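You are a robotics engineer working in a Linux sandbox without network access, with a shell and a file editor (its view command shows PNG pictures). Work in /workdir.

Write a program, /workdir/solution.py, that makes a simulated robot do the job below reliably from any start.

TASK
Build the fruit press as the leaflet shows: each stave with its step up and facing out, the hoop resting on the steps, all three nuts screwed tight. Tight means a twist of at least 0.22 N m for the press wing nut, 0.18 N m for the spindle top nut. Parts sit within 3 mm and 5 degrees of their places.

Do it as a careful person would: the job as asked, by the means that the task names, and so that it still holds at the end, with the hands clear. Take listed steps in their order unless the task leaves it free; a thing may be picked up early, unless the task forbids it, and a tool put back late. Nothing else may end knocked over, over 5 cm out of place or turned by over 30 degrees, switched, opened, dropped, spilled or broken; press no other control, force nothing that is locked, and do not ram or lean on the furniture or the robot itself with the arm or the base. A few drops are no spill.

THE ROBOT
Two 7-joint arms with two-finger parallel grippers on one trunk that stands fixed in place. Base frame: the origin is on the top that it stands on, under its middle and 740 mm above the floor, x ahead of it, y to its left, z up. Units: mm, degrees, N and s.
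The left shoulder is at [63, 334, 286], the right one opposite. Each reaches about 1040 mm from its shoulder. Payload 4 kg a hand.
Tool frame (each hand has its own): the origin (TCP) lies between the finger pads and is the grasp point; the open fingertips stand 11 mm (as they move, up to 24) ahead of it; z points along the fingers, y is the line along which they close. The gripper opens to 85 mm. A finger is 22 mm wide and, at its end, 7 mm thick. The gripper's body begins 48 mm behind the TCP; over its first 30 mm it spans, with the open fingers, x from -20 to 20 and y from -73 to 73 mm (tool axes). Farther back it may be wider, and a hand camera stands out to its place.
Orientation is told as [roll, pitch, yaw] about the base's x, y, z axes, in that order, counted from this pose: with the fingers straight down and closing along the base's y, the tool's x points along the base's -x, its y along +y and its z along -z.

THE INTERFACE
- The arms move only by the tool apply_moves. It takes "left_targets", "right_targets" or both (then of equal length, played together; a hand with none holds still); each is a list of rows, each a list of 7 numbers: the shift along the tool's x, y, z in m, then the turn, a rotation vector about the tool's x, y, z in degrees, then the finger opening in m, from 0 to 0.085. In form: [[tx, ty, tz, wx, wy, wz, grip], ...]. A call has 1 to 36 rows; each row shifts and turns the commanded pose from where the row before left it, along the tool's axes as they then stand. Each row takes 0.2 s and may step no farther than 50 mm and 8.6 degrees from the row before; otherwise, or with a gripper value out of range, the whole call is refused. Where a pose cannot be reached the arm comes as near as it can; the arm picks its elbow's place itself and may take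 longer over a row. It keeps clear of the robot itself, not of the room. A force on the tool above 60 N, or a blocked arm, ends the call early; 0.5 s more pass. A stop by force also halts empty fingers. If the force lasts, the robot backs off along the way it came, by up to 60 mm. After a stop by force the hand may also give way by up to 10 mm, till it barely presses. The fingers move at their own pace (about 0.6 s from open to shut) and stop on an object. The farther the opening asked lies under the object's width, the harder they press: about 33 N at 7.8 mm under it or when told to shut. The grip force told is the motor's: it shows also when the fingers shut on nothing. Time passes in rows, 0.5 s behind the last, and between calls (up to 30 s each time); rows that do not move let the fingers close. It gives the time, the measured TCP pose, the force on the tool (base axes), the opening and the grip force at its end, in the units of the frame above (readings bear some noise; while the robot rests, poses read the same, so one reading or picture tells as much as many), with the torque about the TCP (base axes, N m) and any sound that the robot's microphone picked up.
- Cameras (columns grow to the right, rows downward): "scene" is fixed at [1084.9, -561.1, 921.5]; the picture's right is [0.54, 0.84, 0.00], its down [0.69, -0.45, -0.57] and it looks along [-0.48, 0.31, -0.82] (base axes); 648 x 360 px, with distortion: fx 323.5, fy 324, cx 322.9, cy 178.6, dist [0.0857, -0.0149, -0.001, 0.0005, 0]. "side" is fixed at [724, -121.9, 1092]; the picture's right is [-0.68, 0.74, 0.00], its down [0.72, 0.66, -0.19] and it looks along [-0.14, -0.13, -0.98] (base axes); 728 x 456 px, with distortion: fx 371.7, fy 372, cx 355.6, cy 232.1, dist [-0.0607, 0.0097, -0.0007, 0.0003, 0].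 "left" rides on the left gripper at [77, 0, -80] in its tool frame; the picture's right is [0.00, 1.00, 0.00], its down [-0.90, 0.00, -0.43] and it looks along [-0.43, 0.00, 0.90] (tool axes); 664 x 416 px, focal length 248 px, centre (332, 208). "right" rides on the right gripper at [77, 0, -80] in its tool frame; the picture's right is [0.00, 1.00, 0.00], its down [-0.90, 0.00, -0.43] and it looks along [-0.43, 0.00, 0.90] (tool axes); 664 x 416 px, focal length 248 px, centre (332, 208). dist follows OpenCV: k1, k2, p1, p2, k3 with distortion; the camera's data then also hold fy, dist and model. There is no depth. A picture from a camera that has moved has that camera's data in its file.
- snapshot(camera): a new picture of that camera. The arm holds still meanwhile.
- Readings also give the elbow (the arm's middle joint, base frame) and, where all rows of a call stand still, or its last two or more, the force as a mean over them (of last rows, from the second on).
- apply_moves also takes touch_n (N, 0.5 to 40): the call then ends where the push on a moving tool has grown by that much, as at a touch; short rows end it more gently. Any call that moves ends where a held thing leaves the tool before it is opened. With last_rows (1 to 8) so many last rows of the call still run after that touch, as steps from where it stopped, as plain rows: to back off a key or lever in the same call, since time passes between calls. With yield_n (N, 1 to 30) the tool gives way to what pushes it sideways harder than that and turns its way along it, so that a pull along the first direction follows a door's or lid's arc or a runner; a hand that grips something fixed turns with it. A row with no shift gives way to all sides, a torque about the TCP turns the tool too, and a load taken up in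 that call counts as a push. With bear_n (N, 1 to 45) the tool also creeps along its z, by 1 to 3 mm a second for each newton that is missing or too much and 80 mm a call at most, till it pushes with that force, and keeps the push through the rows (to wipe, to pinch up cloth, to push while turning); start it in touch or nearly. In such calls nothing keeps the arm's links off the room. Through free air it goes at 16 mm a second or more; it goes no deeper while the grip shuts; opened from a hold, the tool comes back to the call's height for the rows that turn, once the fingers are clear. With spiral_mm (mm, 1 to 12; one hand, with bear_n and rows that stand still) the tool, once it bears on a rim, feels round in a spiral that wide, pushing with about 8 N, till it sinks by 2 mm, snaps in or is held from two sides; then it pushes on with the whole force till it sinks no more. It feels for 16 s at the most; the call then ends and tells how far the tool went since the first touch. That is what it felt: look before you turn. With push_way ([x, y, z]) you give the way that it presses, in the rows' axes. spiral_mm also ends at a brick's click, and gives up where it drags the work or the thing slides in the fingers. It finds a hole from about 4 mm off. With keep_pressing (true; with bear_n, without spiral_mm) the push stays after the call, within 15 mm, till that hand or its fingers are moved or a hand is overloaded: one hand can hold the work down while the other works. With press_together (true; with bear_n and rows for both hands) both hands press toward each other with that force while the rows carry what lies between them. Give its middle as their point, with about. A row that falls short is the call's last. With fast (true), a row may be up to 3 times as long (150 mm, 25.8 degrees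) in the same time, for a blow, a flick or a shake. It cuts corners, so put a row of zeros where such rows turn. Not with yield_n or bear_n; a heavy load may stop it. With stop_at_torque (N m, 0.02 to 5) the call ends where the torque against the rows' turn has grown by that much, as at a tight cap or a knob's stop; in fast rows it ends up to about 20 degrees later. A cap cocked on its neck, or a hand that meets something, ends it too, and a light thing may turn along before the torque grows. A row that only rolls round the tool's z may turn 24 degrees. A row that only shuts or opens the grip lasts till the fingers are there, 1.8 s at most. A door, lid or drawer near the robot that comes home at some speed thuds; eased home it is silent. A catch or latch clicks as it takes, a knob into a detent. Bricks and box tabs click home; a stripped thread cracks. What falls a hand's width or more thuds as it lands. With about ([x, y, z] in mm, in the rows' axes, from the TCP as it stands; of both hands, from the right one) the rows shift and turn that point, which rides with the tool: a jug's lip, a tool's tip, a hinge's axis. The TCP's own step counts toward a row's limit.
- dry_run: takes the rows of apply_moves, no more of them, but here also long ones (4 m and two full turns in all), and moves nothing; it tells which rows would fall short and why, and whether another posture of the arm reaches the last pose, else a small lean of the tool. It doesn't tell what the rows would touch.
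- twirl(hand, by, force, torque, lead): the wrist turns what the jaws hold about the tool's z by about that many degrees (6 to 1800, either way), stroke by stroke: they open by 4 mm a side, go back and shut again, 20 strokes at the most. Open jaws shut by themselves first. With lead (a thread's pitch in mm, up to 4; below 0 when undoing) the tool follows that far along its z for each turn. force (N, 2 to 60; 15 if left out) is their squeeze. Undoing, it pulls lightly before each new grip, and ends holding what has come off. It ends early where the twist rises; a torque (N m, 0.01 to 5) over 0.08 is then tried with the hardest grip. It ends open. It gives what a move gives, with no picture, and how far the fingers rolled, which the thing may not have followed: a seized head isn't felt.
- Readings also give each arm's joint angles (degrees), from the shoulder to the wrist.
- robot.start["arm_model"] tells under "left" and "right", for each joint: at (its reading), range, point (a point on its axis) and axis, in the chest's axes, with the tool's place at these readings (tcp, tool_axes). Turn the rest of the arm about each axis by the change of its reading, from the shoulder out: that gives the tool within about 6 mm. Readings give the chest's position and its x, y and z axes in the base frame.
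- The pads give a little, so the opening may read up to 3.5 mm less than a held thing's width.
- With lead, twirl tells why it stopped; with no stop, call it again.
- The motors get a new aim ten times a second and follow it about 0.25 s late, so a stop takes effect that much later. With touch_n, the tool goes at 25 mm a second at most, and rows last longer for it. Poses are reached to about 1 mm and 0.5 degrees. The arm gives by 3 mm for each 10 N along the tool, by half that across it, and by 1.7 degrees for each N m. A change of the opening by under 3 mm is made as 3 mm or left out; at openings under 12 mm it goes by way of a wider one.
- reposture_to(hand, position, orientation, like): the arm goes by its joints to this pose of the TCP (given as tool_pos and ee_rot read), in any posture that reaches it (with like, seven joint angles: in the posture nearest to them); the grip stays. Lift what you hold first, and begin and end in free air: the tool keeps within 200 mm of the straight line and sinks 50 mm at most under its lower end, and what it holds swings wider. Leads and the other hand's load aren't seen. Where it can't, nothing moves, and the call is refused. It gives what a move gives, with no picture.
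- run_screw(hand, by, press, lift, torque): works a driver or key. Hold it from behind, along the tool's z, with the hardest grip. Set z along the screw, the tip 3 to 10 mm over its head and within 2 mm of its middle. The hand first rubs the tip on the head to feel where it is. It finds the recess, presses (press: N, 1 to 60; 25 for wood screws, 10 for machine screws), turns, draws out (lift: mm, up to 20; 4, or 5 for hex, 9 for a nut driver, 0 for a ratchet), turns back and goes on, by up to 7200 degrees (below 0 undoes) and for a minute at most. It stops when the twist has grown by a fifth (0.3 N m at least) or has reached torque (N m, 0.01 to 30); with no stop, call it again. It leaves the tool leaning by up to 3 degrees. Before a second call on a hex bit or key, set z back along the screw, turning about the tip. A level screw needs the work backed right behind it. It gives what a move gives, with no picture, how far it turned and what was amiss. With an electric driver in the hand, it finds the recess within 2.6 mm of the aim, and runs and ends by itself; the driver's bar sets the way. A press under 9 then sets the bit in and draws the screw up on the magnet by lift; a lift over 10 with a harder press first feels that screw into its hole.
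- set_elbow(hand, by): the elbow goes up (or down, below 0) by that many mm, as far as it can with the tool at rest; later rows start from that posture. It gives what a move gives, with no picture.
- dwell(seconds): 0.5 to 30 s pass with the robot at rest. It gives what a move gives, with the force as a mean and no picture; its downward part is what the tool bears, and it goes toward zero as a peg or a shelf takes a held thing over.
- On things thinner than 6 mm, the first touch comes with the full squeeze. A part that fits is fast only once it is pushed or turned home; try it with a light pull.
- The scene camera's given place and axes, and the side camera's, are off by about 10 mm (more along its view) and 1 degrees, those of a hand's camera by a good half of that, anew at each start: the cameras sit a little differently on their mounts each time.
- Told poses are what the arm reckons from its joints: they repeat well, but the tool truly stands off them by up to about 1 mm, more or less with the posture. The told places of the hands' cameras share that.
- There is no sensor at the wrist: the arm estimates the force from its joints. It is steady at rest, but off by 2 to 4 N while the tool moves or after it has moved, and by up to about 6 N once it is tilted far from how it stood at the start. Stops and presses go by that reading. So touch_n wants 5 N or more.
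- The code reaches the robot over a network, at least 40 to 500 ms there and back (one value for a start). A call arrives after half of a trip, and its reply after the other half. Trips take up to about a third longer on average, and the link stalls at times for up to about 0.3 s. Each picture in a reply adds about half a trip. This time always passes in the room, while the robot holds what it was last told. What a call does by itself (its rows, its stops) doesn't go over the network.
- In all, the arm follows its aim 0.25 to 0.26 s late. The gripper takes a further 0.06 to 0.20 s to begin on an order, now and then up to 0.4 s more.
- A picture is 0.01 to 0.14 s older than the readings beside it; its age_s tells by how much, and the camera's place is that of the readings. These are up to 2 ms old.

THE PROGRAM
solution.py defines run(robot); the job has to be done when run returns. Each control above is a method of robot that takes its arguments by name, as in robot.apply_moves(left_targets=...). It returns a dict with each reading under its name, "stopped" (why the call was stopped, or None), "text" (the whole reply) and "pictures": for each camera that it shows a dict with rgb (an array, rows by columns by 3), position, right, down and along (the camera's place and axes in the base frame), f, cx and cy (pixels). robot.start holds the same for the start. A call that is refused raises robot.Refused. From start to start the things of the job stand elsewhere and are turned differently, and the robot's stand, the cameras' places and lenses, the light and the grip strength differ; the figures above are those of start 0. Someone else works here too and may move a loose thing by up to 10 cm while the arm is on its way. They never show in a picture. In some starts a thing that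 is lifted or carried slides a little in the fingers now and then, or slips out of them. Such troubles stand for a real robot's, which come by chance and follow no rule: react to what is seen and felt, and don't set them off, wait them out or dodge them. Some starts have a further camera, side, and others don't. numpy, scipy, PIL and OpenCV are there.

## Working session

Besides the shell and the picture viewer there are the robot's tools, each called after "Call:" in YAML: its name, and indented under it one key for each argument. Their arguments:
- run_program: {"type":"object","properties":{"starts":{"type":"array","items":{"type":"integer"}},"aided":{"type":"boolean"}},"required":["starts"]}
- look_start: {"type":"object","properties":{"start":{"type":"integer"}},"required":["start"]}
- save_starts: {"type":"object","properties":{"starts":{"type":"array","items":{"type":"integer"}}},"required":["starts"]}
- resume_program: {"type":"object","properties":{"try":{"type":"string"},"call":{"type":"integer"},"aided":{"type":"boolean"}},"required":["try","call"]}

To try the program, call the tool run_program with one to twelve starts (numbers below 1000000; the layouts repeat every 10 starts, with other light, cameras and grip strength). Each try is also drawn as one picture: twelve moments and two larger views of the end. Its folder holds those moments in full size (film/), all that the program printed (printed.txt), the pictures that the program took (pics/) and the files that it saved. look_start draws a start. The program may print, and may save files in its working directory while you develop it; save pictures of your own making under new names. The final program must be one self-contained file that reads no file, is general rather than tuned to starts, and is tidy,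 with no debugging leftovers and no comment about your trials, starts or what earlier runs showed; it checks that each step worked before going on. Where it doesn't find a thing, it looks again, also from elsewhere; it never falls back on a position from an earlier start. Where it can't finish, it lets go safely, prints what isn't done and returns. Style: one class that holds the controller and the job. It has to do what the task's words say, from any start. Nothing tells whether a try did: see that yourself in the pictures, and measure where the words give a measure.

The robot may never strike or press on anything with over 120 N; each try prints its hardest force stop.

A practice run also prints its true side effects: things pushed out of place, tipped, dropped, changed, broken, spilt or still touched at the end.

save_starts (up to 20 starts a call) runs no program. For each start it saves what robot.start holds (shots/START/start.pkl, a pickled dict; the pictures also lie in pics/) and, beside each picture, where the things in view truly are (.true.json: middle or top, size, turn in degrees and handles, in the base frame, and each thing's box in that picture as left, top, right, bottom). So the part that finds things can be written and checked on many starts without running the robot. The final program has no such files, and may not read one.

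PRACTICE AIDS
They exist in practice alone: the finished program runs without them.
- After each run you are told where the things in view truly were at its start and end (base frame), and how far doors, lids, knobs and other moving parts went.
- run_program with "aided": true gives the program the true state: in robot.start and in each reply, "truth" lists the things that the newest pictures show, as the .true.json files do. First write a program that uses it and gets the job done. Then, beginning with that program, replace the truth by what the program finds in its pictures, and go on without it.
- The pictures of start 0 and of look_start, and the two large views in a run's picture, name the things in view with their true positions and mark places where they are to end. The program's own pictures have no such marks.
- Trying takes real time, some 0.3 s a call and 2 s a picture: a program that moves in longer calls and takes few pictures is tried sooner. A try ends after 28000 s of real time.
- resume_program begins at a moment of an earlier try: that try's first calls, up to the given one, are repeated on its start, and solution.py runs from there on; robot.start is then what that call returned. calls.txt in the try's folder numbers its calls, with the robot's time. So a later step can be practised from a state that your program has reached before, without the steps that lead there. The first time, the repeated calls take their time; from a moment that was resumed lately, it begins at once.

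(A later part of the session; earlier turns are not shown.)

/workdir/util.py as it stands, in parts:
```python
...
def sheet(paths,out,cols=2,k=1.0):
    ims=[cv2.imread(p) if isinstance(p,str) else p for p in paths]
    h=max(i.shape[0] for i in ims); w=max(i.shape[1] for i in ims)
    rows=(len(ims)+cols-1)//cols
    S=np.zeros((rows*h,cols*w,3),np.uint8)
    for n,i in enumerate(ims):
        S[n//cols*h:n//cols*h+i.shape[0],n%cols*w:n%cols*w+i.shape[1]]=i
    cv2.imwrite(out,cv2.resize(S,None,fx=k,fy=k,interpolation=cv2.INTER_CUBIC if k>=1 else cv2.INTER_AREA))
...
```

```bash
cd /workdir && cat util.py base.py dev.py kin.py t2.py ba.py
```

```text
import cv2, numpy as np, json, pickle
def up(path,out,box=None,k=3):
    im=cv2.imread(path)
    if box: im=im[box[1]:box[3],box[0]:box[2]]
    cv2.imwrite(out,cv2.resize(im,None,fx=k,fy=k,interpolation=cv2.INTER_CUBIC))
def sheet(paths,out,cols=2,k=1.0):
    ims=[cv2.imread(p) if isinstance(p,str) else p for p in paths]
    h=max(i.shape[0] for i in ims); w=max(i.shape[1] for i in ims)
    rows=(len(ims)+cols-1)//cols
    S=np.zeros((rows*h,cols*w,3),np.uint8)
    for n,i in enumerate(ims):
        S[n//cols*h:n//cols*h+i.shape[0],n%cols*w:n%cols*w+i.shape[1]]=i
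    cv2.imwrite(out,cv2.resize(S,None,fx=k,fy=k,interpolation=cv2.INTER_CUBIC if k>=1 else cv2.INTER_AREA))
def cam(path):
    return {k:(np.array(v) if isinstance(v,list) else v) for k,v in json.load(open(path.replace('.png','.json'))).items()}
def ray(c,u,v):
    x=(u-c['cx'])/c['f']; y=(v-c['cy'])/c.get('fy',c['f'])
    if 'dist' in c:
        x,y=cv2.undistortPoints(np.array([[[x,y]]],float),np.eye(3),np.array(c['dist'],float))[0,0]
    d=x*c['right']+y*c['down']+c['along']
    return c['position'],d/np.linalg.norm(d)
def onz(c,u,v,z):
    o,d=ray(c,u,v); return o+d*(z-o[2])/d[2]
def tri(rays):
    A=np.zeros((3,3));b=np.zeros(3)
    for o,d in rays:
        M=np.eye(3)-np.outer(d,d);A+=M;b+=M@o
    return np.linalg.solve(A,b)
np.set_printoptions(precision=1,suppress=True,linewidth=160)
from scipy.spatial.transform import Rotation as Rot
X0=np.array([-2.9,3.15,-3.25,0.04,0.6,0.55])
def load(p,x=X0):
    c=cam(p); c['img']=cv2.imread(p); R=np.stack([c['right'],c['down'],c['along']],1)
    u,_,v=np.linalg.svd(R); R=u@v
    c['position']=c['position']+R@x[:3]; R=R@Rot.from_rotvec(x[3:6],degrees=True).as_matrix()
    c['R']=R; c['right'],c['down'],c['along']=R.T; c['cx']-=.5;c['cy']-=.5
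    return c
def proj(c,X):
    Y=(np.asarray(X,float)-c['position'])@c['R']
    return np.stack([Y[...,0]/Y[...,2]*c['f']+c['cx'],Y[...,1]/Y[...,2]*c['f']+c['cy']],-1)
def ortho(c,o,ex,ey,xr,yr,k=5,grid=10,gain=1.4):
    u,v=np.meshgrid(np.arange(xr[0]*k,xr[1]*k+1)/k,np.arange(yr[1]*k,yr[0]*k-1,-1)/k)
    uv=proj(c,np.array(o,float)+u[...,None]*np.array(ex,float)+v[...,None]*np.array(ey,float)).astype('f4')
    im=cv2.remap(c['img'],uv[...,0],uv[...,1],cv2.INTER_CUBIC); im=np.clip(im*gain,0,255).astype('u1')
    if grid:
        for x in range(-1000,1500,grid):
            for y in range(-1000,1500,grid):
                if xr[0]<=x<=xr[1] and yr[0]<=y<=yr[1]:
                    cv2.circle(im,(int((x-xr[0])*k),int((yr[1]-y)*k)),1,(0,255,0) if x and y else (255,0,255),-1)
        for x in range(-1000,1500,grid*2):
            if xr[0]<=x<=xr[1]: cv2.putText(im,str(x),(int((x-xr[0])*k)-8,10),0,.35,(255,255,0),1)
            if yr[0]<=x<=yr[1]: cv2.putText(im,str(x),(0,int((yr[1]-x)*k)+4),0,.35,(255,255,0),1)
    return im
def ex(a): return np.array([np.cos(np.radians(a)),np.sin(np.radians(a)),0])
EZ=np.array([0,0,1.])
import numpy as np, cv2, time, os, pickle, json
from scipy.spatial.transform import Rotation as Rot
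np.set_printoptions(precision=1,suppress=True,linewidth=160)
R0=np.diag([-1.,1.,-1.])
def rpy(r,p,y): return Rot.from_euler('xyz',[r,p,y],degrees=True).as_matrix()@R0
def ex(a): return np.array([np.cos(np.radians(a)),np.sin(np.radians(a)),0])
EZ=np.array([0,0,1.])
def tilt(az,t,yaw):
    """tool leaning by t so that it points toward azimuth az"""
    a=np.radians(az); return Rot.from_rotvec(np.array([np.sin(a),-np.cos(a),0])*t,degrees=True).as_matrix()@rpy(0,0,yaw)
def tip(g): return 11+np.sqrt(57.5**2-(37-(85.4-g)/2)**2)-44
class B:
    def __init__(s,robot):
        s.r=robot; s.last=robot.start; s.grip={h:min(85,robot.start[h+'_finger_gap']) for h in('left','right')}
        s.cmd={h:s.pose(h) for h in s.grip}; s.n=0
    def pose(s,h): return np.array(s.last[h+'_tool_pos'],float),rpy(*s.last[h+'_ee_rot'])
    def call(s,name,**k):
        r=getattr(s.r,name)(**k); s.n+=1
        if 'left_tool_pos' in r: s.last=r
        if r.get('stopped'): print('STOP',r['stopped'])
        extra=[l for l in r['text'].split('\n') if not l.startswith(('left_','right_','clock','chest')) and 'joints allow' not in l]
        if extra and name!='snapshot': print('   >>',extra)
        return r
    def rows(s,h,ways,step=40,turn=8):
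        p,R=s.cmd[h]; out=[]
        for (q,Q,g) in ways:
            q=p if q is None else np.array(q,float); Q=R if Q is None else Q
            if g is not None: s.grip[h]=g
            w=Rot.from_matrix(R.T@Q).as_rotvec(degrees=True)
            n=int(max(1,np.ceil(np.linalg.norm(q-p)/step),np.ceil(np.linalg.norm(w)/turn)))
            d=(q-p)/n; dR=Rot.from_rotvec(w/n,degrees=True).as_matrix()
            for i in range(n):
                out.append([*(R.T@d/1000),*(w/n),s.grip[h]/1000]); R=R@dR
            p=q
        s.cmd[h]=(p,R)
        return [[float(x) for x in r] for r in out]
    def go(s,h,p=None,R=None,g=None,step=40,turn=8,hold=0,**k):
        rows=s.rows(h,[(p,R,g)]+[(None,None,None)]*hold,step,turn)
        for i in range(0,len(rows),36):
            r=s.call('apply_moves',**{h+'_targets':rows[i:i+36]},**k)
            if r['stopped'] or 'out of reach' in r['text'] or 'bear_n' in k or 'yield_n' in k: s.cmd[h]=s.pose(h); break
        s.show(h,p)
        return r
    def by(s,h,d,**k): return s.go(h,s.cmd[h][0]+np.array(d,float),**k)
    def show(s,h,p=None):
        r=s.last
        print(s.n,'t',r['clock'],h[0],'want',None if p is None else np.array(p,float),'at',r[h+'_tool_pos'],r[h+'_ee_rot'],'F',r[h+'_wrist_force'],'T',r[h+'_ft_torque'],'gap',r[h+'_finger_gap'],r[h+'_finger_force'],'J',np.round(r[h+'_joint angles']).astype(int))
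    def snap(s,c,name=None):
        r=s.call('snapshot',camera=c); P=r['pictures'][c]
        if name:
            cv2.imwrite(name+'.png',P['rgb'][:,:,::-1])
            d={k:(v.tolist() if hasattr(v,'tolist') else v) for k,v in P.items() if k!='rgb'}
            d['state']={k:v for k,v in s.last.items() if k.startswith(('left_','right_','truth'))}
            json.dump(d,open(name+'.json','w'))
        return P
    def camat(s,h,c,R,**k):
        return s.go(h,np.array(c,float)-R@np.array([77,0,-80.]),R,**k)
"""offline helpers on top of the src pieces"""
import glob, json, inspect, pickle, time
for f in sorted(glob.glob('/workdir/src/[a-d]_*.py')): exec(compile(open(f).read(),f,'exec'))
from util import sheet
np.set_printoptions(precision=2,suppress=True,linewidth=170)
MR=shift(-2.9,3.15,-3.25)@turn([0.04,0.6,0.55]); ML=shift(2.1,-1.43,-1.29)@turn([0.55,-0.64,-0.22])
def V(p,M=np.eye(4),gap=85):
    d=json.load(open(p.replace('.png','.json'))); d['rgb']=np.ascontiguousarray(cv2.imread(p)[:,:,::-1])
    v=make_view(d,M); v.name=p; v.state=d.get('state')
    if 'dist' not in d and gap is not None:
        if 'mask_fingers' in globals(): mask_fingers(v,gap)
        else:
            for sx in (0,1):
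                P=np.array([(248,245),(222,245),(170,305),(70,335),(0,400),(0,416),(332,416),(332,385),(230,385),(232,330),(252,290)])
                if sx: P[:,0]=664-P[:,0]+4
                cv2.fillPoly(v.free,[P],0)
    return v
def show(T): return f'{T[:3,3]} rpy {Rotation.from_matrix(T[:3,:3]).as_euler("xyz",degrees=True)}'
def draw(v,items,k=3,crop=True,others=(),gain=1.3,size=None):
    im=cv2.resize(np.clip(v.rgb[:,:,::-1]*gain,0,255).astype('u1'),None,fx=k,fy=k,interpolation=cv2.INTER_CUBIC); allp=[]
    for s,T in items:
        p,w=visible_edges(s,T,v.pose[:3,3],others); px=project(v,place(T,p)); px=px[in_sight(v,px)]; allp.append(px)
        for q in px: cv2.circle(im,tuple(np.round(((q+.5)*k-.5)*16).astype(int)),14,(0,255,0),-1,cv2.LINE_AA,4)
    allp=np.concatenate(allp)
    if crop and len(allp):
        a=np.maximum(allp.min(0)-8,0)*k; b=(allp.max(0)+8)*k; im=im[int(a[1]):int(b[1]),int(a[0]):int(b[0])]
    if size: f=size/max(im.shape[:2]); im=cv2.resize(im,None,fx=f,fy=f,interpolation=cv2.INTER_AREA if f<1 else cv2.INTER_CUBIC)
    return im
def fitdims(make,names,groups,spread=(5,5,0,0,0,5),rounds=(3,2,1.5,1.5,1.5),**fixed):
    """groups: list of [pose, views, others]; fits dimension parameters by coordinate search on edge agreement"""
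    P={n:p.default for n,p in inspect.signature(make).parameters.items()}; P.update(fixed)
    def score(P,sig):
        s=make(**P); t=0;n=0
        for T,views,others in groups:
            for v in views:
                p,w=visible_edges(s,T,v.pose[:3,3],others); px,nr=edge_pixels(v,place(T,p),w@T[:3,:3].T); k=in_sight(v,px)
                if k.sum()<1: continue
                o,c=find_edges(v,px[k],nr[k],2.5*sig); t+=(c**2/(c**2+16)*np.exp(-(o/sig)**2)).sum(); n+=k.sum()
        return t/n
    for step,sig in [(1.5,1.5),(.7,1),(.3,.7),(.15,.6)]:
        for g in groups: r=fit(make(**P),g[0],g[1],spread,(4,3,2,1.5),g[2]); g[0]=r.pose
        for n in names:
            best=score(P,sig)
            for d in (step,-step):
                while True:
                    Q=dict(P); Q[n]+=d; sc=score(Q,sig)
                    if sc>best: best=sc;P=Q
                    else: break
    print({n:round(P[n],2) for n in names},'score',round(best,3))
    for g in groups: print('  ',show(g[0]))
    return P
import numpy as np, pickle
from scipy.spatial.transform import Rotation as Rot
from base import rpy
class Arm:
    def __init__(s,start,h):
        m=start['arm_model'][h]; c=np.array(start['chest position'])
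        s.at=np.array(m['at']); s.lim=np.array(m['range']); s.pt=np.array(m['point'])+c
        s.ax=np.array(m['axis']); s.ax/=np.linalg.norm(s.ax,axis=1)[:,None]
        s.tcp=np.array(m['tcp'])+c; s.R=np.array(m['tool_axes']).T
    def fk(s,q):
        R=np.eye(3); t=np.zeros(3); P=[];A=[]
        for i in range(7):
            P.append(R@s.pt[i]+t); A.append(R@s.ax[i])
            Q=Rot.from_rotvec(s.ax[i]*(q[i]-s.at[i]),degrees=True).as_matrix()
            t=t+R@(s.pt[i]-Q@s.pt[i]); R=R@Q
        return R@s.tcp+t,R@s.R,np.array(P),np.array(A)
if __name__=='__main__':
    np.set_printoptions(precision=2,suppress=True,linewidth=160)
    st=pickle.load(open('shots/0/start.pkl','rb'))
    a=Arm(st,'right')
    for q in [[4.0, 52.9, 40.9, 11.5, -36.6, 118.0, -175.7],[22.1, 55.3, 23.3, 37.4, -50.8, 85.5, -96.7],[20.5, 55.4, 23.3, 50.6, -52.5, 77.7, -84.9],[0]*7]:
        p,R,P,A=a.fk(q); print(p,Rot.from_matrix(R@np.diag([-1,1,-1])).as_euler('xyz',degrees=True))
    print(P);print(A);print(R)
    p,R,P,A=Arm(st,'left').fk([0]*7);print(p,P,A,R,sep='\n')
import re,ast,pickle,numpy as np
from kin import *
np.set_printoptions(precision=0,suppress=True,linewidth=160)
st=pickle.load(open('shots/0/start.pkl','rb')); a=Arm(st,'right')
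L=[]
for l in open('runs/003_start0/printed.txt'):
    if l.startswith('t ') and 'right' in l: L.append(np.array(ast.literal_eval(re.search(r'J (\[.*?\])',l).group(1))))
L=[a.at]+L
def track(q,p1,R1,W,pull=0):
    p0,R0,_,_=a.fk(q); w=Rot.from_matrix(R1@R0.T).as_rotvec(); n=30
    for i in range(1,n+1):
        p=p0+(p1-p0)*i/n; R=Rot.from_rotvec(w*i/n).as_matrix()@R0
        for k in range(2):
            pp,RR,P,A=a.fk(q); e=np.r_[(p-pp)/1000,Rot.from_matrix(R@RR.T).as_rotvec()]
            J=np.vstack([np.cross(A,pp-P).T/1000,A.T]); Ji=W[:,None]*J.T@np.linalg.inv(J*W@J.T+1e-6*np.eye(6))
            q=q+np.degrees(Ji@e)
    return q
for q0,q1 in zip(L,L[1:]):
    p,R,_,_=a.fk(q1); q=track(q0,p,R,np.ones(7)); print(q1,q,q1-q)
from util import *
from scipy.spatial.transform import Rotation as Rot
from scipy.optimize import least_squares
import sys,glob
def load(p):
    c=cam(p); c['img']=cv2.imread(p); c['R']=np.stack([c['right'],c['down'],c['along']],1); 
    u,_,v=np.linalg.svd(c['R']); c['R']=u@v
    return c
def corr(c,x):
    return c['position']+c['R']@x[:3], c['R']@Rot.from_rotvec(x[3:6],degrees=True).as_matrix()
def calib(cs,fitf=False):
    sift=cv2.SIFT_create(3000,contrastThreshold=0.01)
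    G=np.stack([cv2.cvtColor(c['img'],cv2.COLOR_BGR2GRAY) for c in cs])
    m=(np.percentile(G,75,axis=0)<60)|(G.std(0)<18)
    m[:240]=False
    mask=(~cv2.dilate(m.astype('u1'),np.ones((13,13))).astype(bool)).astype('u1')*255
    F=[sift.detectAndCompute(cv2.resize(g,None,fx=1,fy=1),mask) for g in G]
    bf=cv2.BFMatcher(); M=[]
    for i in range(len(cs)):
        for j in range(i):
            for a,b in bf.knnMatch(F[i][1],F[j][1],k=2):
                if a.distance<0.7*b.distance: M.append((i,j,*F[i][0][a.queryIdx].pt,*F[j][0][a.trainIdx].pt))
    M=np.array(M); I=M[:,0].astype(int);J=M[:,1].astype(int)
    def res(x,k=slice(None)):
        PR=[corr(c,x) for c in cs]; P=np.array([a for a,b in PR]);R=np.array([b for a,b in PR])
        f=cs[0]['f']+(x[6] if fitf else 0); o=(0.25-0.5) # sift offset; pixel centres
        def d(ii,uv):
            v=np.c_[(uv[:,0]-o*0-332+0.25)/f,(uv[:,1]-208+0.25)/f,np.ones(len(uv))]; v=np.einsum('nij,nj->ni',R[ii],v); return v/np.linalg.norm(v,axis=1)[:,None]
        a=d(I[k],M[k,2:4]);b=d(J[k],M[k,4:6]);t=P[J[k]]-P[I[k]]; t/=np.linalg.norm(t,axis=1)[:,None]
        na=np.cross(t,a);nb=np.cross(t,b)
        return f*np.sum(na*b,1)/np.sqrt(np.sum(na**2,1)+np.sum(nb**2,1))
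    x=np.zeros(7)
    for th,sc in [(15,3),(5,1),(2,.5),(1.5,.4)]:
        k=np.abs(res(x))<th
        r=least_squares(lambda x:np.r_[res(x,k),x*.02],x,loss='cauchy',f_scale=sc); x=r.x
        print(len(M),k.sum(),np.round(x,2).tolist(),np.median(np.abs(res(x,k))))
    return x
if __name__=='__main__':
    cs=[load(f'runs/003_start0/r{i}.png') for i in range(3,25)]+[load(p) for p in sorted(glob.glob('runs/002_start0/leaf*.png'))]
    calib(cs); calib(cs,True); calib(cs[::2]); calib(cs[1::2])
```

```bash
cd /workdir && ls runs/002_start0 runs/003_start0 runs/004_start0 v | head -150; cat shots/0/pics/*scene*.true.json | head -c 3000
```

```text
runs/002_start0:
calls.txt
film
film.png
leaf_00.json
leaf_00.png
leaf_01.json
leaf_01.png
leaf_02.json
leaf_02.png
leaf_10.json
leaf_10.png
leaf_11.json
leaf_11.png
leaf_12.json
leaf_12.png
leaf_all.json
leaf_all.png
pics
printed.txt
solution.py

runs/003_start0:
calls.txt
film
film.png
pics
printed.txt
r0.json
r0.png
r1.json
r1.png
r10.json
r10.png
r11.json
r11.png
r12.json
r12.png
r13.json
r13.png
r14.json
r14.png
r15.json
r15.png
r16.json
r16.png
r17.json
r17.png
r18.json
r18.png
r19.json
r19.png
r2.json
r2.png
r20.json
r20.png
r21.json
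r21.png
r22.json
r22.png
r23.json
r23.png
r24.json
r24.png
r3.json
r3.png
r4.json
r4.png
r5.json
r5.png
r6.json
r6.png
r7.json
r7.png
r8.json
r8.png
r9.json
r9.png
solution.py

runs/004_start0:
calls.txt
film
film.png
g30.json
g30.png
h0.json
h0.png
h1.json
h1.png
h2.json
h2.png
h3.json
h3.png
h4.json
h4.png
l0.json
l0.png
l1.json
l1.png
l2.json
l2.png
l3.json
l3.png
l4.json
l4.png
pics
printed.txt
s0.json
s0.png
s1.json
s1.png
s2.json
s2.png
solution.py

v:
a.png
a2.png
b.png
c.png
{"time_s": 0.0, "things": [{"name": "fruit press base", "centre": [559.0, -186.0, 102.0], "size": [223.0, 186.0, 203.0], "yaw": 5.0, "tilt": 0, "foot_top_z": [0.0, 203.0], "box": [301, 120, 371, 203]}, {"name": "slotted foot ring", "centre": [828.0, -163.0, 17.0], "size": [191.0, 122.0, 17.0], "yaw": 3.0, "tilt": 0, "foot_top_z": [8.0, 25.0], "box": [366, 207, 416, 260]}, {"name": "oak press stave", "centre": [161.0, -260.0, 59.0], "size": [24.0, 12.0, 102.0], "yaw": 0.0, "tilt": 0, "foot_top_z": [8.0, 110.0], "box": [253, 93, 261, 116]}, {"name": "oak press stave", "centre": [213.0, -260.0, 59.0], "size": [24.0, 12.0, 102.0], "yaw": 0.0, "tilt": 0, "foot_top_z": [8.0, 110.0], "box": [260, 101, 268, 124]}, {"name": "oak press stave", "centre": [265.0, -260.0, 59.0], "size": [24.0, 12.0, 102.0], "yaw": 0.0, "tilt": 0, "foot_top_z": [8.0, 110.0], "box": [266, 110, 275, 133]}, {"name": "oak press stave", "centre": [317.0, -260.0, 59.0], "size": [24.0, 12.0, 102.0], "yaw": 0.0, "tilt": 0, "foot_top_z": [8.0, 110.0], "box": [273, 119, 282, 142]}, {"name": "oak press stave", "centre": [369.0, -260.0, 59.0], "size": [24.0, 12.0, 102.0], "yaw": 0.0, "tilt": 0, "foot_top_z": [8.0, 110.0], "box": [281, 128, 289, 151]}, {"name": "oak press stave", "centre": [161.0, -190.0, 59.0], "size": [24.0, 12.0, 102.0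], "yaw": 0.0, "tilt": 0, "foot_top_z": [8.0, 110.0], "box": [269, 86, 278, 109]}, {"name": "oak press stave", "centre": [213.0, -190.0, 59.0], "size": [24.0, 12.0, 102.0], "yaw": 0.0, "tilt": 0, "foot_top_z": [8.0, 110.0], "box": [276, 94, 285, 117]}, {"name": "oak press stave", "centre": [265.0, -190.0, 59.0], "size": [24.0, 12.0, 102.0], "yaw": 0.0, "tilt": 0, "foot_top_z": [8.0, 110.0], "box": [284, 102, 291, 125]}, {"name": "oak press stave", "centre": [317.0, -190.0, 59.0], "size": [24.0, 12.0, 102.0], "yaw": 0.0, "tilt": 0, "foot_top_z": [8.0, 110.0], "box": [291, 111, 298, 134]}, {"name": "oak press stave", "centre": [369.0, -190.0, 59.0], "size": [24.0, 12.0, 102.0], "yaw": 0.0, "tilt": 0, "foot_top_z": [8.0, 110.0], "box": [298, 120, 306, 143]}, {"name": "press basket hoop", "centre": [776.0, -316.0, 21.0], "size": [112.0, 112.0, 26.0], "yaw": 3.0, "tilt": 0, "foot_top_z": [8.0, 34.0], "box": [320, 225, 358, 264]}, {"name": "pressing plunger", "centre": [931.0, -268.0, 54.0], "size": [79.0, 79.0, 92.0], "yaw": 3.0, "tilt": 0, "foot_top_z": [8.0, 100.0], "box": [371, 264, 401, 296]}, {"name": "press beam with spindle", "centre": [265.0, -118.0, 75.0], "size": [196.0, 28.0, 129.0], "yaw": 0.0, "tilt": 0, "foot_top_z": [11.0, 140.0], "box": [288, 89, 321, 126]}, {"name": "press turning bar", "centre": [265.0, -335.0, 24.0], "size": [130.0, 28.0, 12.0], "yaw": 0.0, "tilt": 0, "foot_top_z": [18.0, 30.0], "box": [245, 126, 264, 150]}]}
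```

View /workdir/start0/pics/000_scene.png

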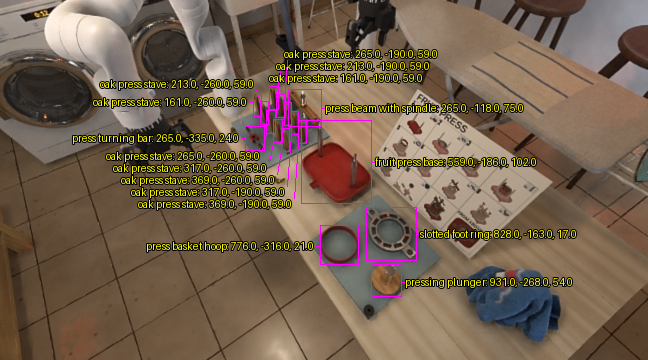

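View /workdir/start0/pics/000_side.png

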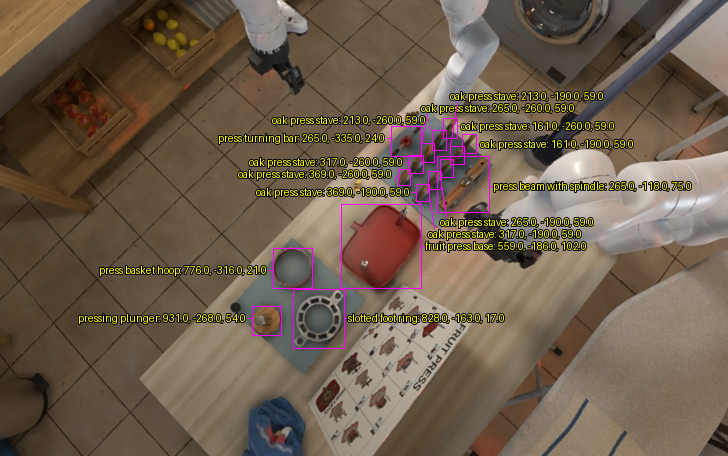

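View /workdir/runs/002_start0/leaf_all.png

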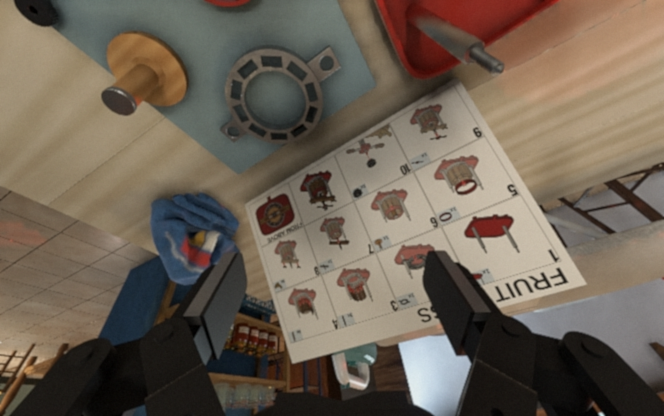

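```bash
cd /workdir && python -c "
from util import *
sheet([f'runs/003_start0/r{i}.png' for i in range(0,12)],'v/a.png',3,0.75)
sheet([f'runs/003_start0/r{i}.png' for i in range(12,24)],'v/b.png',3,0.75)
"; cat runs/003_start0/solution.py; cat runs/004_start0/printed.txt | head -60
```

```text
import sys; sys.path.insert(0,'/workdir')
from base import *
def run(robot):
    b=B(robot); h='right'
    r=robot.dry_run(right_targets=b.rows(h,[([300,-300,250],rpy(0,0,90),None)],step=400,turn=90)); print(r)
    r=robot.dry_run(right_targets=b.rows(h,[([900,-300,250],rpy(0,0,90),None)],step=400,turn=90)); print(r)
    b.go('left',[400,250,350],rpy(0,0,0))
    b.go(h,[450,-450,300],rpy(0,0,90))
    n=[0]
    def shot(c,R,name):
        b.camat(h,c,R); b.snap(h,name)
    shot([370,-400,300],rpy(0,0,90),'r0')
    shot([370,-380,190],rpy(0,0,90),'r1')
    shot([369,-345,140],tilt(90,30,90),'r2')
    shot([420,-400,250],rpy(0,0,135),'r3')
    shot([460,-300,300],rpy(0,0,180),'r4')
    shot([455,-345,115],rpy(0,0,180),'r5')
    shot([320,-350,135],rpy(0,0,180),'r6')
    shot([400,-330,300],rpy(0,0,180),'r7')
    shot([400,-225,210],rpy(0,0,180),'r8')
    shot([400,-118,250],rpy(0,0,180),'r9')
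    shot([400,-118,330],rpy(0,0,180),'r10')
    shot([330,-20,300],rpy(0,0,270),'r11')
    shot([330,30,170],tilt(-90,25,270),'r12')
    shot([400,-50,360],rpy(0,0,270),'r13')
    shot([560,-100,360],rpy(0,0,270),'r14')
    shot([680,-186,360],rpy(0,0,180),'r15')
    shot([560,-330,360],rpy(0,0,90),'r16')
    shot([560,-400,230],tilt(90,25,90),'r17')
    shot([560,-400,360],rpy(0,0,90),'r18')
    shot([830,-330,330],tilt(0,25,180),'r19')
    shot([830,-180,250],tilt(0,25,180),'r20')
    shot([840,-316,150],tilt(0,25,180),'r21')
    shot([900,-370,160],tilt(0,55,180),'r22')
    shot([920,-372,130],tilt(0,55,180),'r23')
    shot([800,-370,300],tilt(0,25,180),'r24')
1 t 2.5 l want [400. 150. 300.] at [400.3, 149.7, 300.0] [0.0, 0.0, 0.0] F [-0.6, -1.8, -0.6] T [0.04, 0.06, -0.12] gap 85.3 0.1 J [ 26  12  -2  95   0  74 152]
3 t 6.1 l want [500. 150. 300.] at [500.9, 150.3, 300.4] [-0.1, -0.1, -59.8] F [0.1, 0.1, -1.1] T [-0.25, 0.08, 0.01] gap 85.3 0.1 J [-16  52 -92  76  53 100 175]
   >> ['left hand out of reach, approached as far as the arm can: row 4 (row 4: joint 6, 7 at its end (1 is at the shoulder); short by 7.0 mm and 7.0 degrees)']
5 t 9.2 l want [450. 100. 280.] at [481.4, 132.6, 293.3] [1.4, -8.7, -79.9] F [-0.3, -1.0, -1.6] T [0.08, 0.17, -0.02] gap 85.3 0.0 J [ -12   74 -127   87   75  117  175]
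   >> ['left hand out of reach, approached as far as the arm can: row 1 (row 1: joint 6, 7 at its end (1 is at the shoulder); short by 7.0 mm and 7.0 degrees)']
7 t 11.0 l want [450.  50. 250.] at [480.9, 131.7, 293.0] [1.9, -8.7, -80.3] F [-0.3, -0.5, -2.1] T [-0.19, 0.06, -0.02] gap 85.3 0.1 J [ -12   74 -126   87   75  117  175]
9 t 13.7 l want [350.  50. 250.] at [349.2, 50.6, 249.8] [14.3, -13.9, -91.8] F [1.0, -1.2, -1.9] T [0.15, 0.35, -0.14] gap 85.3 0.1 J [  -8   63 -118  116   72   94  154]
   >> ['left hand out of reach, approached as far as the arm can: row 5 (row 5: joint 6, 7 at its end (1 is at the shoulder); short by 9.0 mm and 1.0 degrees)']
11 t 16.3 l want [400. 200. 300.] at [396.3, 193.1, 296.4] [0.7, -0.9, -90.0] F [-1.0, -0.4, -0.4] T [-0.08, -0.06, -0.13] gap 85.3 0.1 J [ -19   67 -126   99   59  117  175]
12 t 19.5 r want [ 450. -400.  300.] at [449.8, -399.7, 299.3] [-0.1, 0.2, 90.2] F [-0.6, -0.4, -0.2] T [0.03, -0.18, 0.18] gap 85.3 0.1 J [ -4  13   8  94  -2  74 -78]
13 t 22.8 r want [ 369. -257.  200.] at [369.2, -256.8, 199.3] [0.2, 0.0, -179.9] F [-1.9, -0.6, 0.6] T [0.18, -0.34, 0.08] gap 30.5 0.1 J [  3  10 -12 118   3  52 -16]
15 t 24.6 r want [ 369. -257.  200.] at [369.4, -256.7, 199.7] [0.1, 0.0, 179.9] F [-1.9, -0.7, 0.6] T [0.2, -0.37, 0.1] gap 30.5 0.1 J [  3  10 -12 118   3  52 -16]
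16 t 25.7 r want [ 369.3 -257.   200. ] at [369.4, -256.7, 199.7] [0.1, 0.0, 179.9] F [-1.7, -0.6, 0.5] T [0.2, -0.33, 0.09] gap 30.5 0.0 J [  3  10 -12 118   3  52 -16]
17 t 26.8 r want [ 369.6 -257.   200. ] at [370.2, -257.3, 199.7] [0.1, 0.0, 179.9] F [-2.4, -0.5, 0.3] T [0.14, -0.39, 0.07] gap 30.5 0.1 J [  3  10 -12 118   3  52 -16]
18 t 28.0 r want [ 369.9 -257.   200. ] at [370.1, -257.2, 199.7] [0.1, 0.0, 179.9] F [-2.6, -0.2, 0.3] T [0.12, -0.42, 0.07] gap 30.5 0.2 J [  3  10 -12 118   3  52 -16]
19 t 29.1 r want [ 369.9 -256.5  200. ] at [370.6, -256.2, 199.8] [0.1, 0.0, 179.9] F [-2.1, -0.8, 0.3] T [0.17, -0.37, 0.09] gap 30.5 0.1 J [  3  10 -12 118   3  52 -16]
20 t 30.2 r want [ 369.9 -256.   200. ] at [370.6, -256.3, 199.8] [0.1, 0.0, 179.9] F [-2.2, -1.0, 0.1] T [0.21, -0.37, 0.09] gap 30.5 0.0 J [  3  10 -12 118   3  52 -16]
21 t 31.4 r want [ 369.9 -256.5  200. ] at [370.6, -256.3, 199.8] [0.1, 0.0, 179.9] F [-2.3, -1.0, 0.2] T [0.2, -0.39, 0.08] gap 30.5 0.0 J [  3  10 -12 118   3  52 -16]
22 t 32.5 r want [ 369.9 -257.   200. ] at [370.1, -257.3, 199.2] [0.1, 0.0, 179.9] F [-1.9, -0.5, -0.1] T [0.19, -0.31, 0.09] gap 30.5 0.1 J [  3  10 -12 118   3  52 -16]
23 t 33.7 r want [ 369. -257.  200.] at [369.1, -256.7, 199.5] [0.1, 0.0, 179.9] F [-1.1, -0.7, -0.2] T [0.25, -0.19, 0.07] gap 30.5 0.0 J [  3  10 -12 118   3  52 -16]
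24 t 34.9 r want [ 369.  -257.   199.5] at [369.2, -256.8, 199.6] [0.1, 0.0, 179.9] F [-1.2, -0.6, -0.1] T [0.24, -0.21, 0.06] gap 30.5 0.0 J [  3  10 -12 118   3  52 -16]
25 t 36.0 r want [ 369. -257.  199.] at [369.3, -257.0, 198.3] [0.1, 0.0, 179.9] F [-1.0, -0.6, 0.3] T [0.2, -0.16, 0.13] gap 30.5 0.1 J [  3  10 -12 118   3  52 -16]
26 t 37.8 r want [ 369. -257.  199.] at [369.3, -257.0, 198.4] [0.1, 0.0, 179.9] F [-1.2, -0.6, 0.2] T [0.2, -0.19, 0.12] gap 30.5 0.0 J [  3  10 -12 118   3  52 -16]
27 t 39.7 r want [ 369. -257.  116.] at [369.7, -256.7, 115.2] [0.1, -0.1, 180.0] F [-1.4, 1.3, -0.4] T [-0.07, -0.21, 0.09] gap 30.5 0.1 J [  5  20 -10 126   6  35 -20]
29 t 41.9 r want None at [369.6, -256.8, 115.6] [0.2, 0.0, 179.9] F [-1.4, 0.9, -0.4] T [-0.11, -0.21, 0.09] gap 12.4 32.9 J [  5  20 -10 126   6  35 -20]
31 t 46.6 r want [ 369. -257.  260.] at [369.4, -257.0, 260.1] [0.1, 0.0, 179.9] F [-1.3, -0.8, -0.9] T [0.23, -0.15, -0.04] gap 11.9 32.9 J [  3   5 -11 111   1  64 -15]
33 t 49.1 r want [ 400. -150.  330.] at [400.2, -149.0, 329.8] [0.1, 0.0, 179.9] F [-0.8, -0.6, -0.6] T [0.0, -0.17, 0.01] gap 11.9 32.7 J [ 14  11 -17  90   4  79 -32]
34 t 51.7 l want [400.   12.2 356.7] at [400.6, 11.1, 357.0] [0.0, -59.8, -89.7] F [2.3, 1.9, -3.2] T [-0.41, 0.91, -0.4] gap 85.3 0.1 J [ -19   92 -142  113   78   78  170]
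36 t 53.7 l want [400.  -47.8 306.7] at [400.4, -48.7, 306.6] [-0.2, -60.0, -89.6] F [0.9, -0.1, -1.9] T [-0.01, 0.82, -0.2] gap 85.3 0.0 J [ -13   96 -134  115   89   74  167]
38 t 57.7 r want None at [400.1, -149.8, 329.5] [-0.2, 0.2, 90.0] F [-0.5, 0.4, -0.5] T [-0.07, -0.17, 0.16] gap 11.9 33.0 J [  24   11   -5   90    1   79 -119]
40 t 60.1 l want [400.   42.2 406.7] at [400.4, 41.9, 406.6] [0.1, -59.9, -90.1] F [1.5, -0.1, -2.9] T [-0.19, 0.68, -0.3] gap 85.3 0.0 J [ -21   87 -147  108   72   82  172]
42 t 62.9 l want [400.  -49.  208.6] at [400.6, -49.3, 208.0] [0.2, -35.0, -90.3] F [1.3, 0.9, -2.0] T [-0.18, 0.63, -0.23] gap 85.3 0.1 J [  -6   88 -121  108   86   85  166]
43 t 64.4 r want [ 400. -120.  380.] at [400.3, -119.5, 380.0] [-0.1, 0.2, 90.2] F [0.1, -1.8, 0.1] T [0.22, -0.13, -0.01] gap 11.9 32.7 J [  27   12   -6   80    2   88 -123]
STOP stopped in row 5 (left hand): the arm was blocked (upper arm on something outside); the commanded pose is now the measured one
   >> ['the left upper arm leant on something, up to 63 N', 'hardest press of base, trunk or arm so far: 63 N', 'stops so far: 1', 'stopped in row 5 (left hand): the arm was blocked (upper arm on something outside); the commanded pose is now the measured one']
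44 t 66.3 l want [400.  20. 327.] at [395.4, -17.4, 281.8] [5.8, -63.3, -95.7] F [3.3, 0.1, -2.3] T [-0.15, 0.89, -0.4] gap 85.3 0.0 J [ -19  102 -134  122   90   71  172]
```

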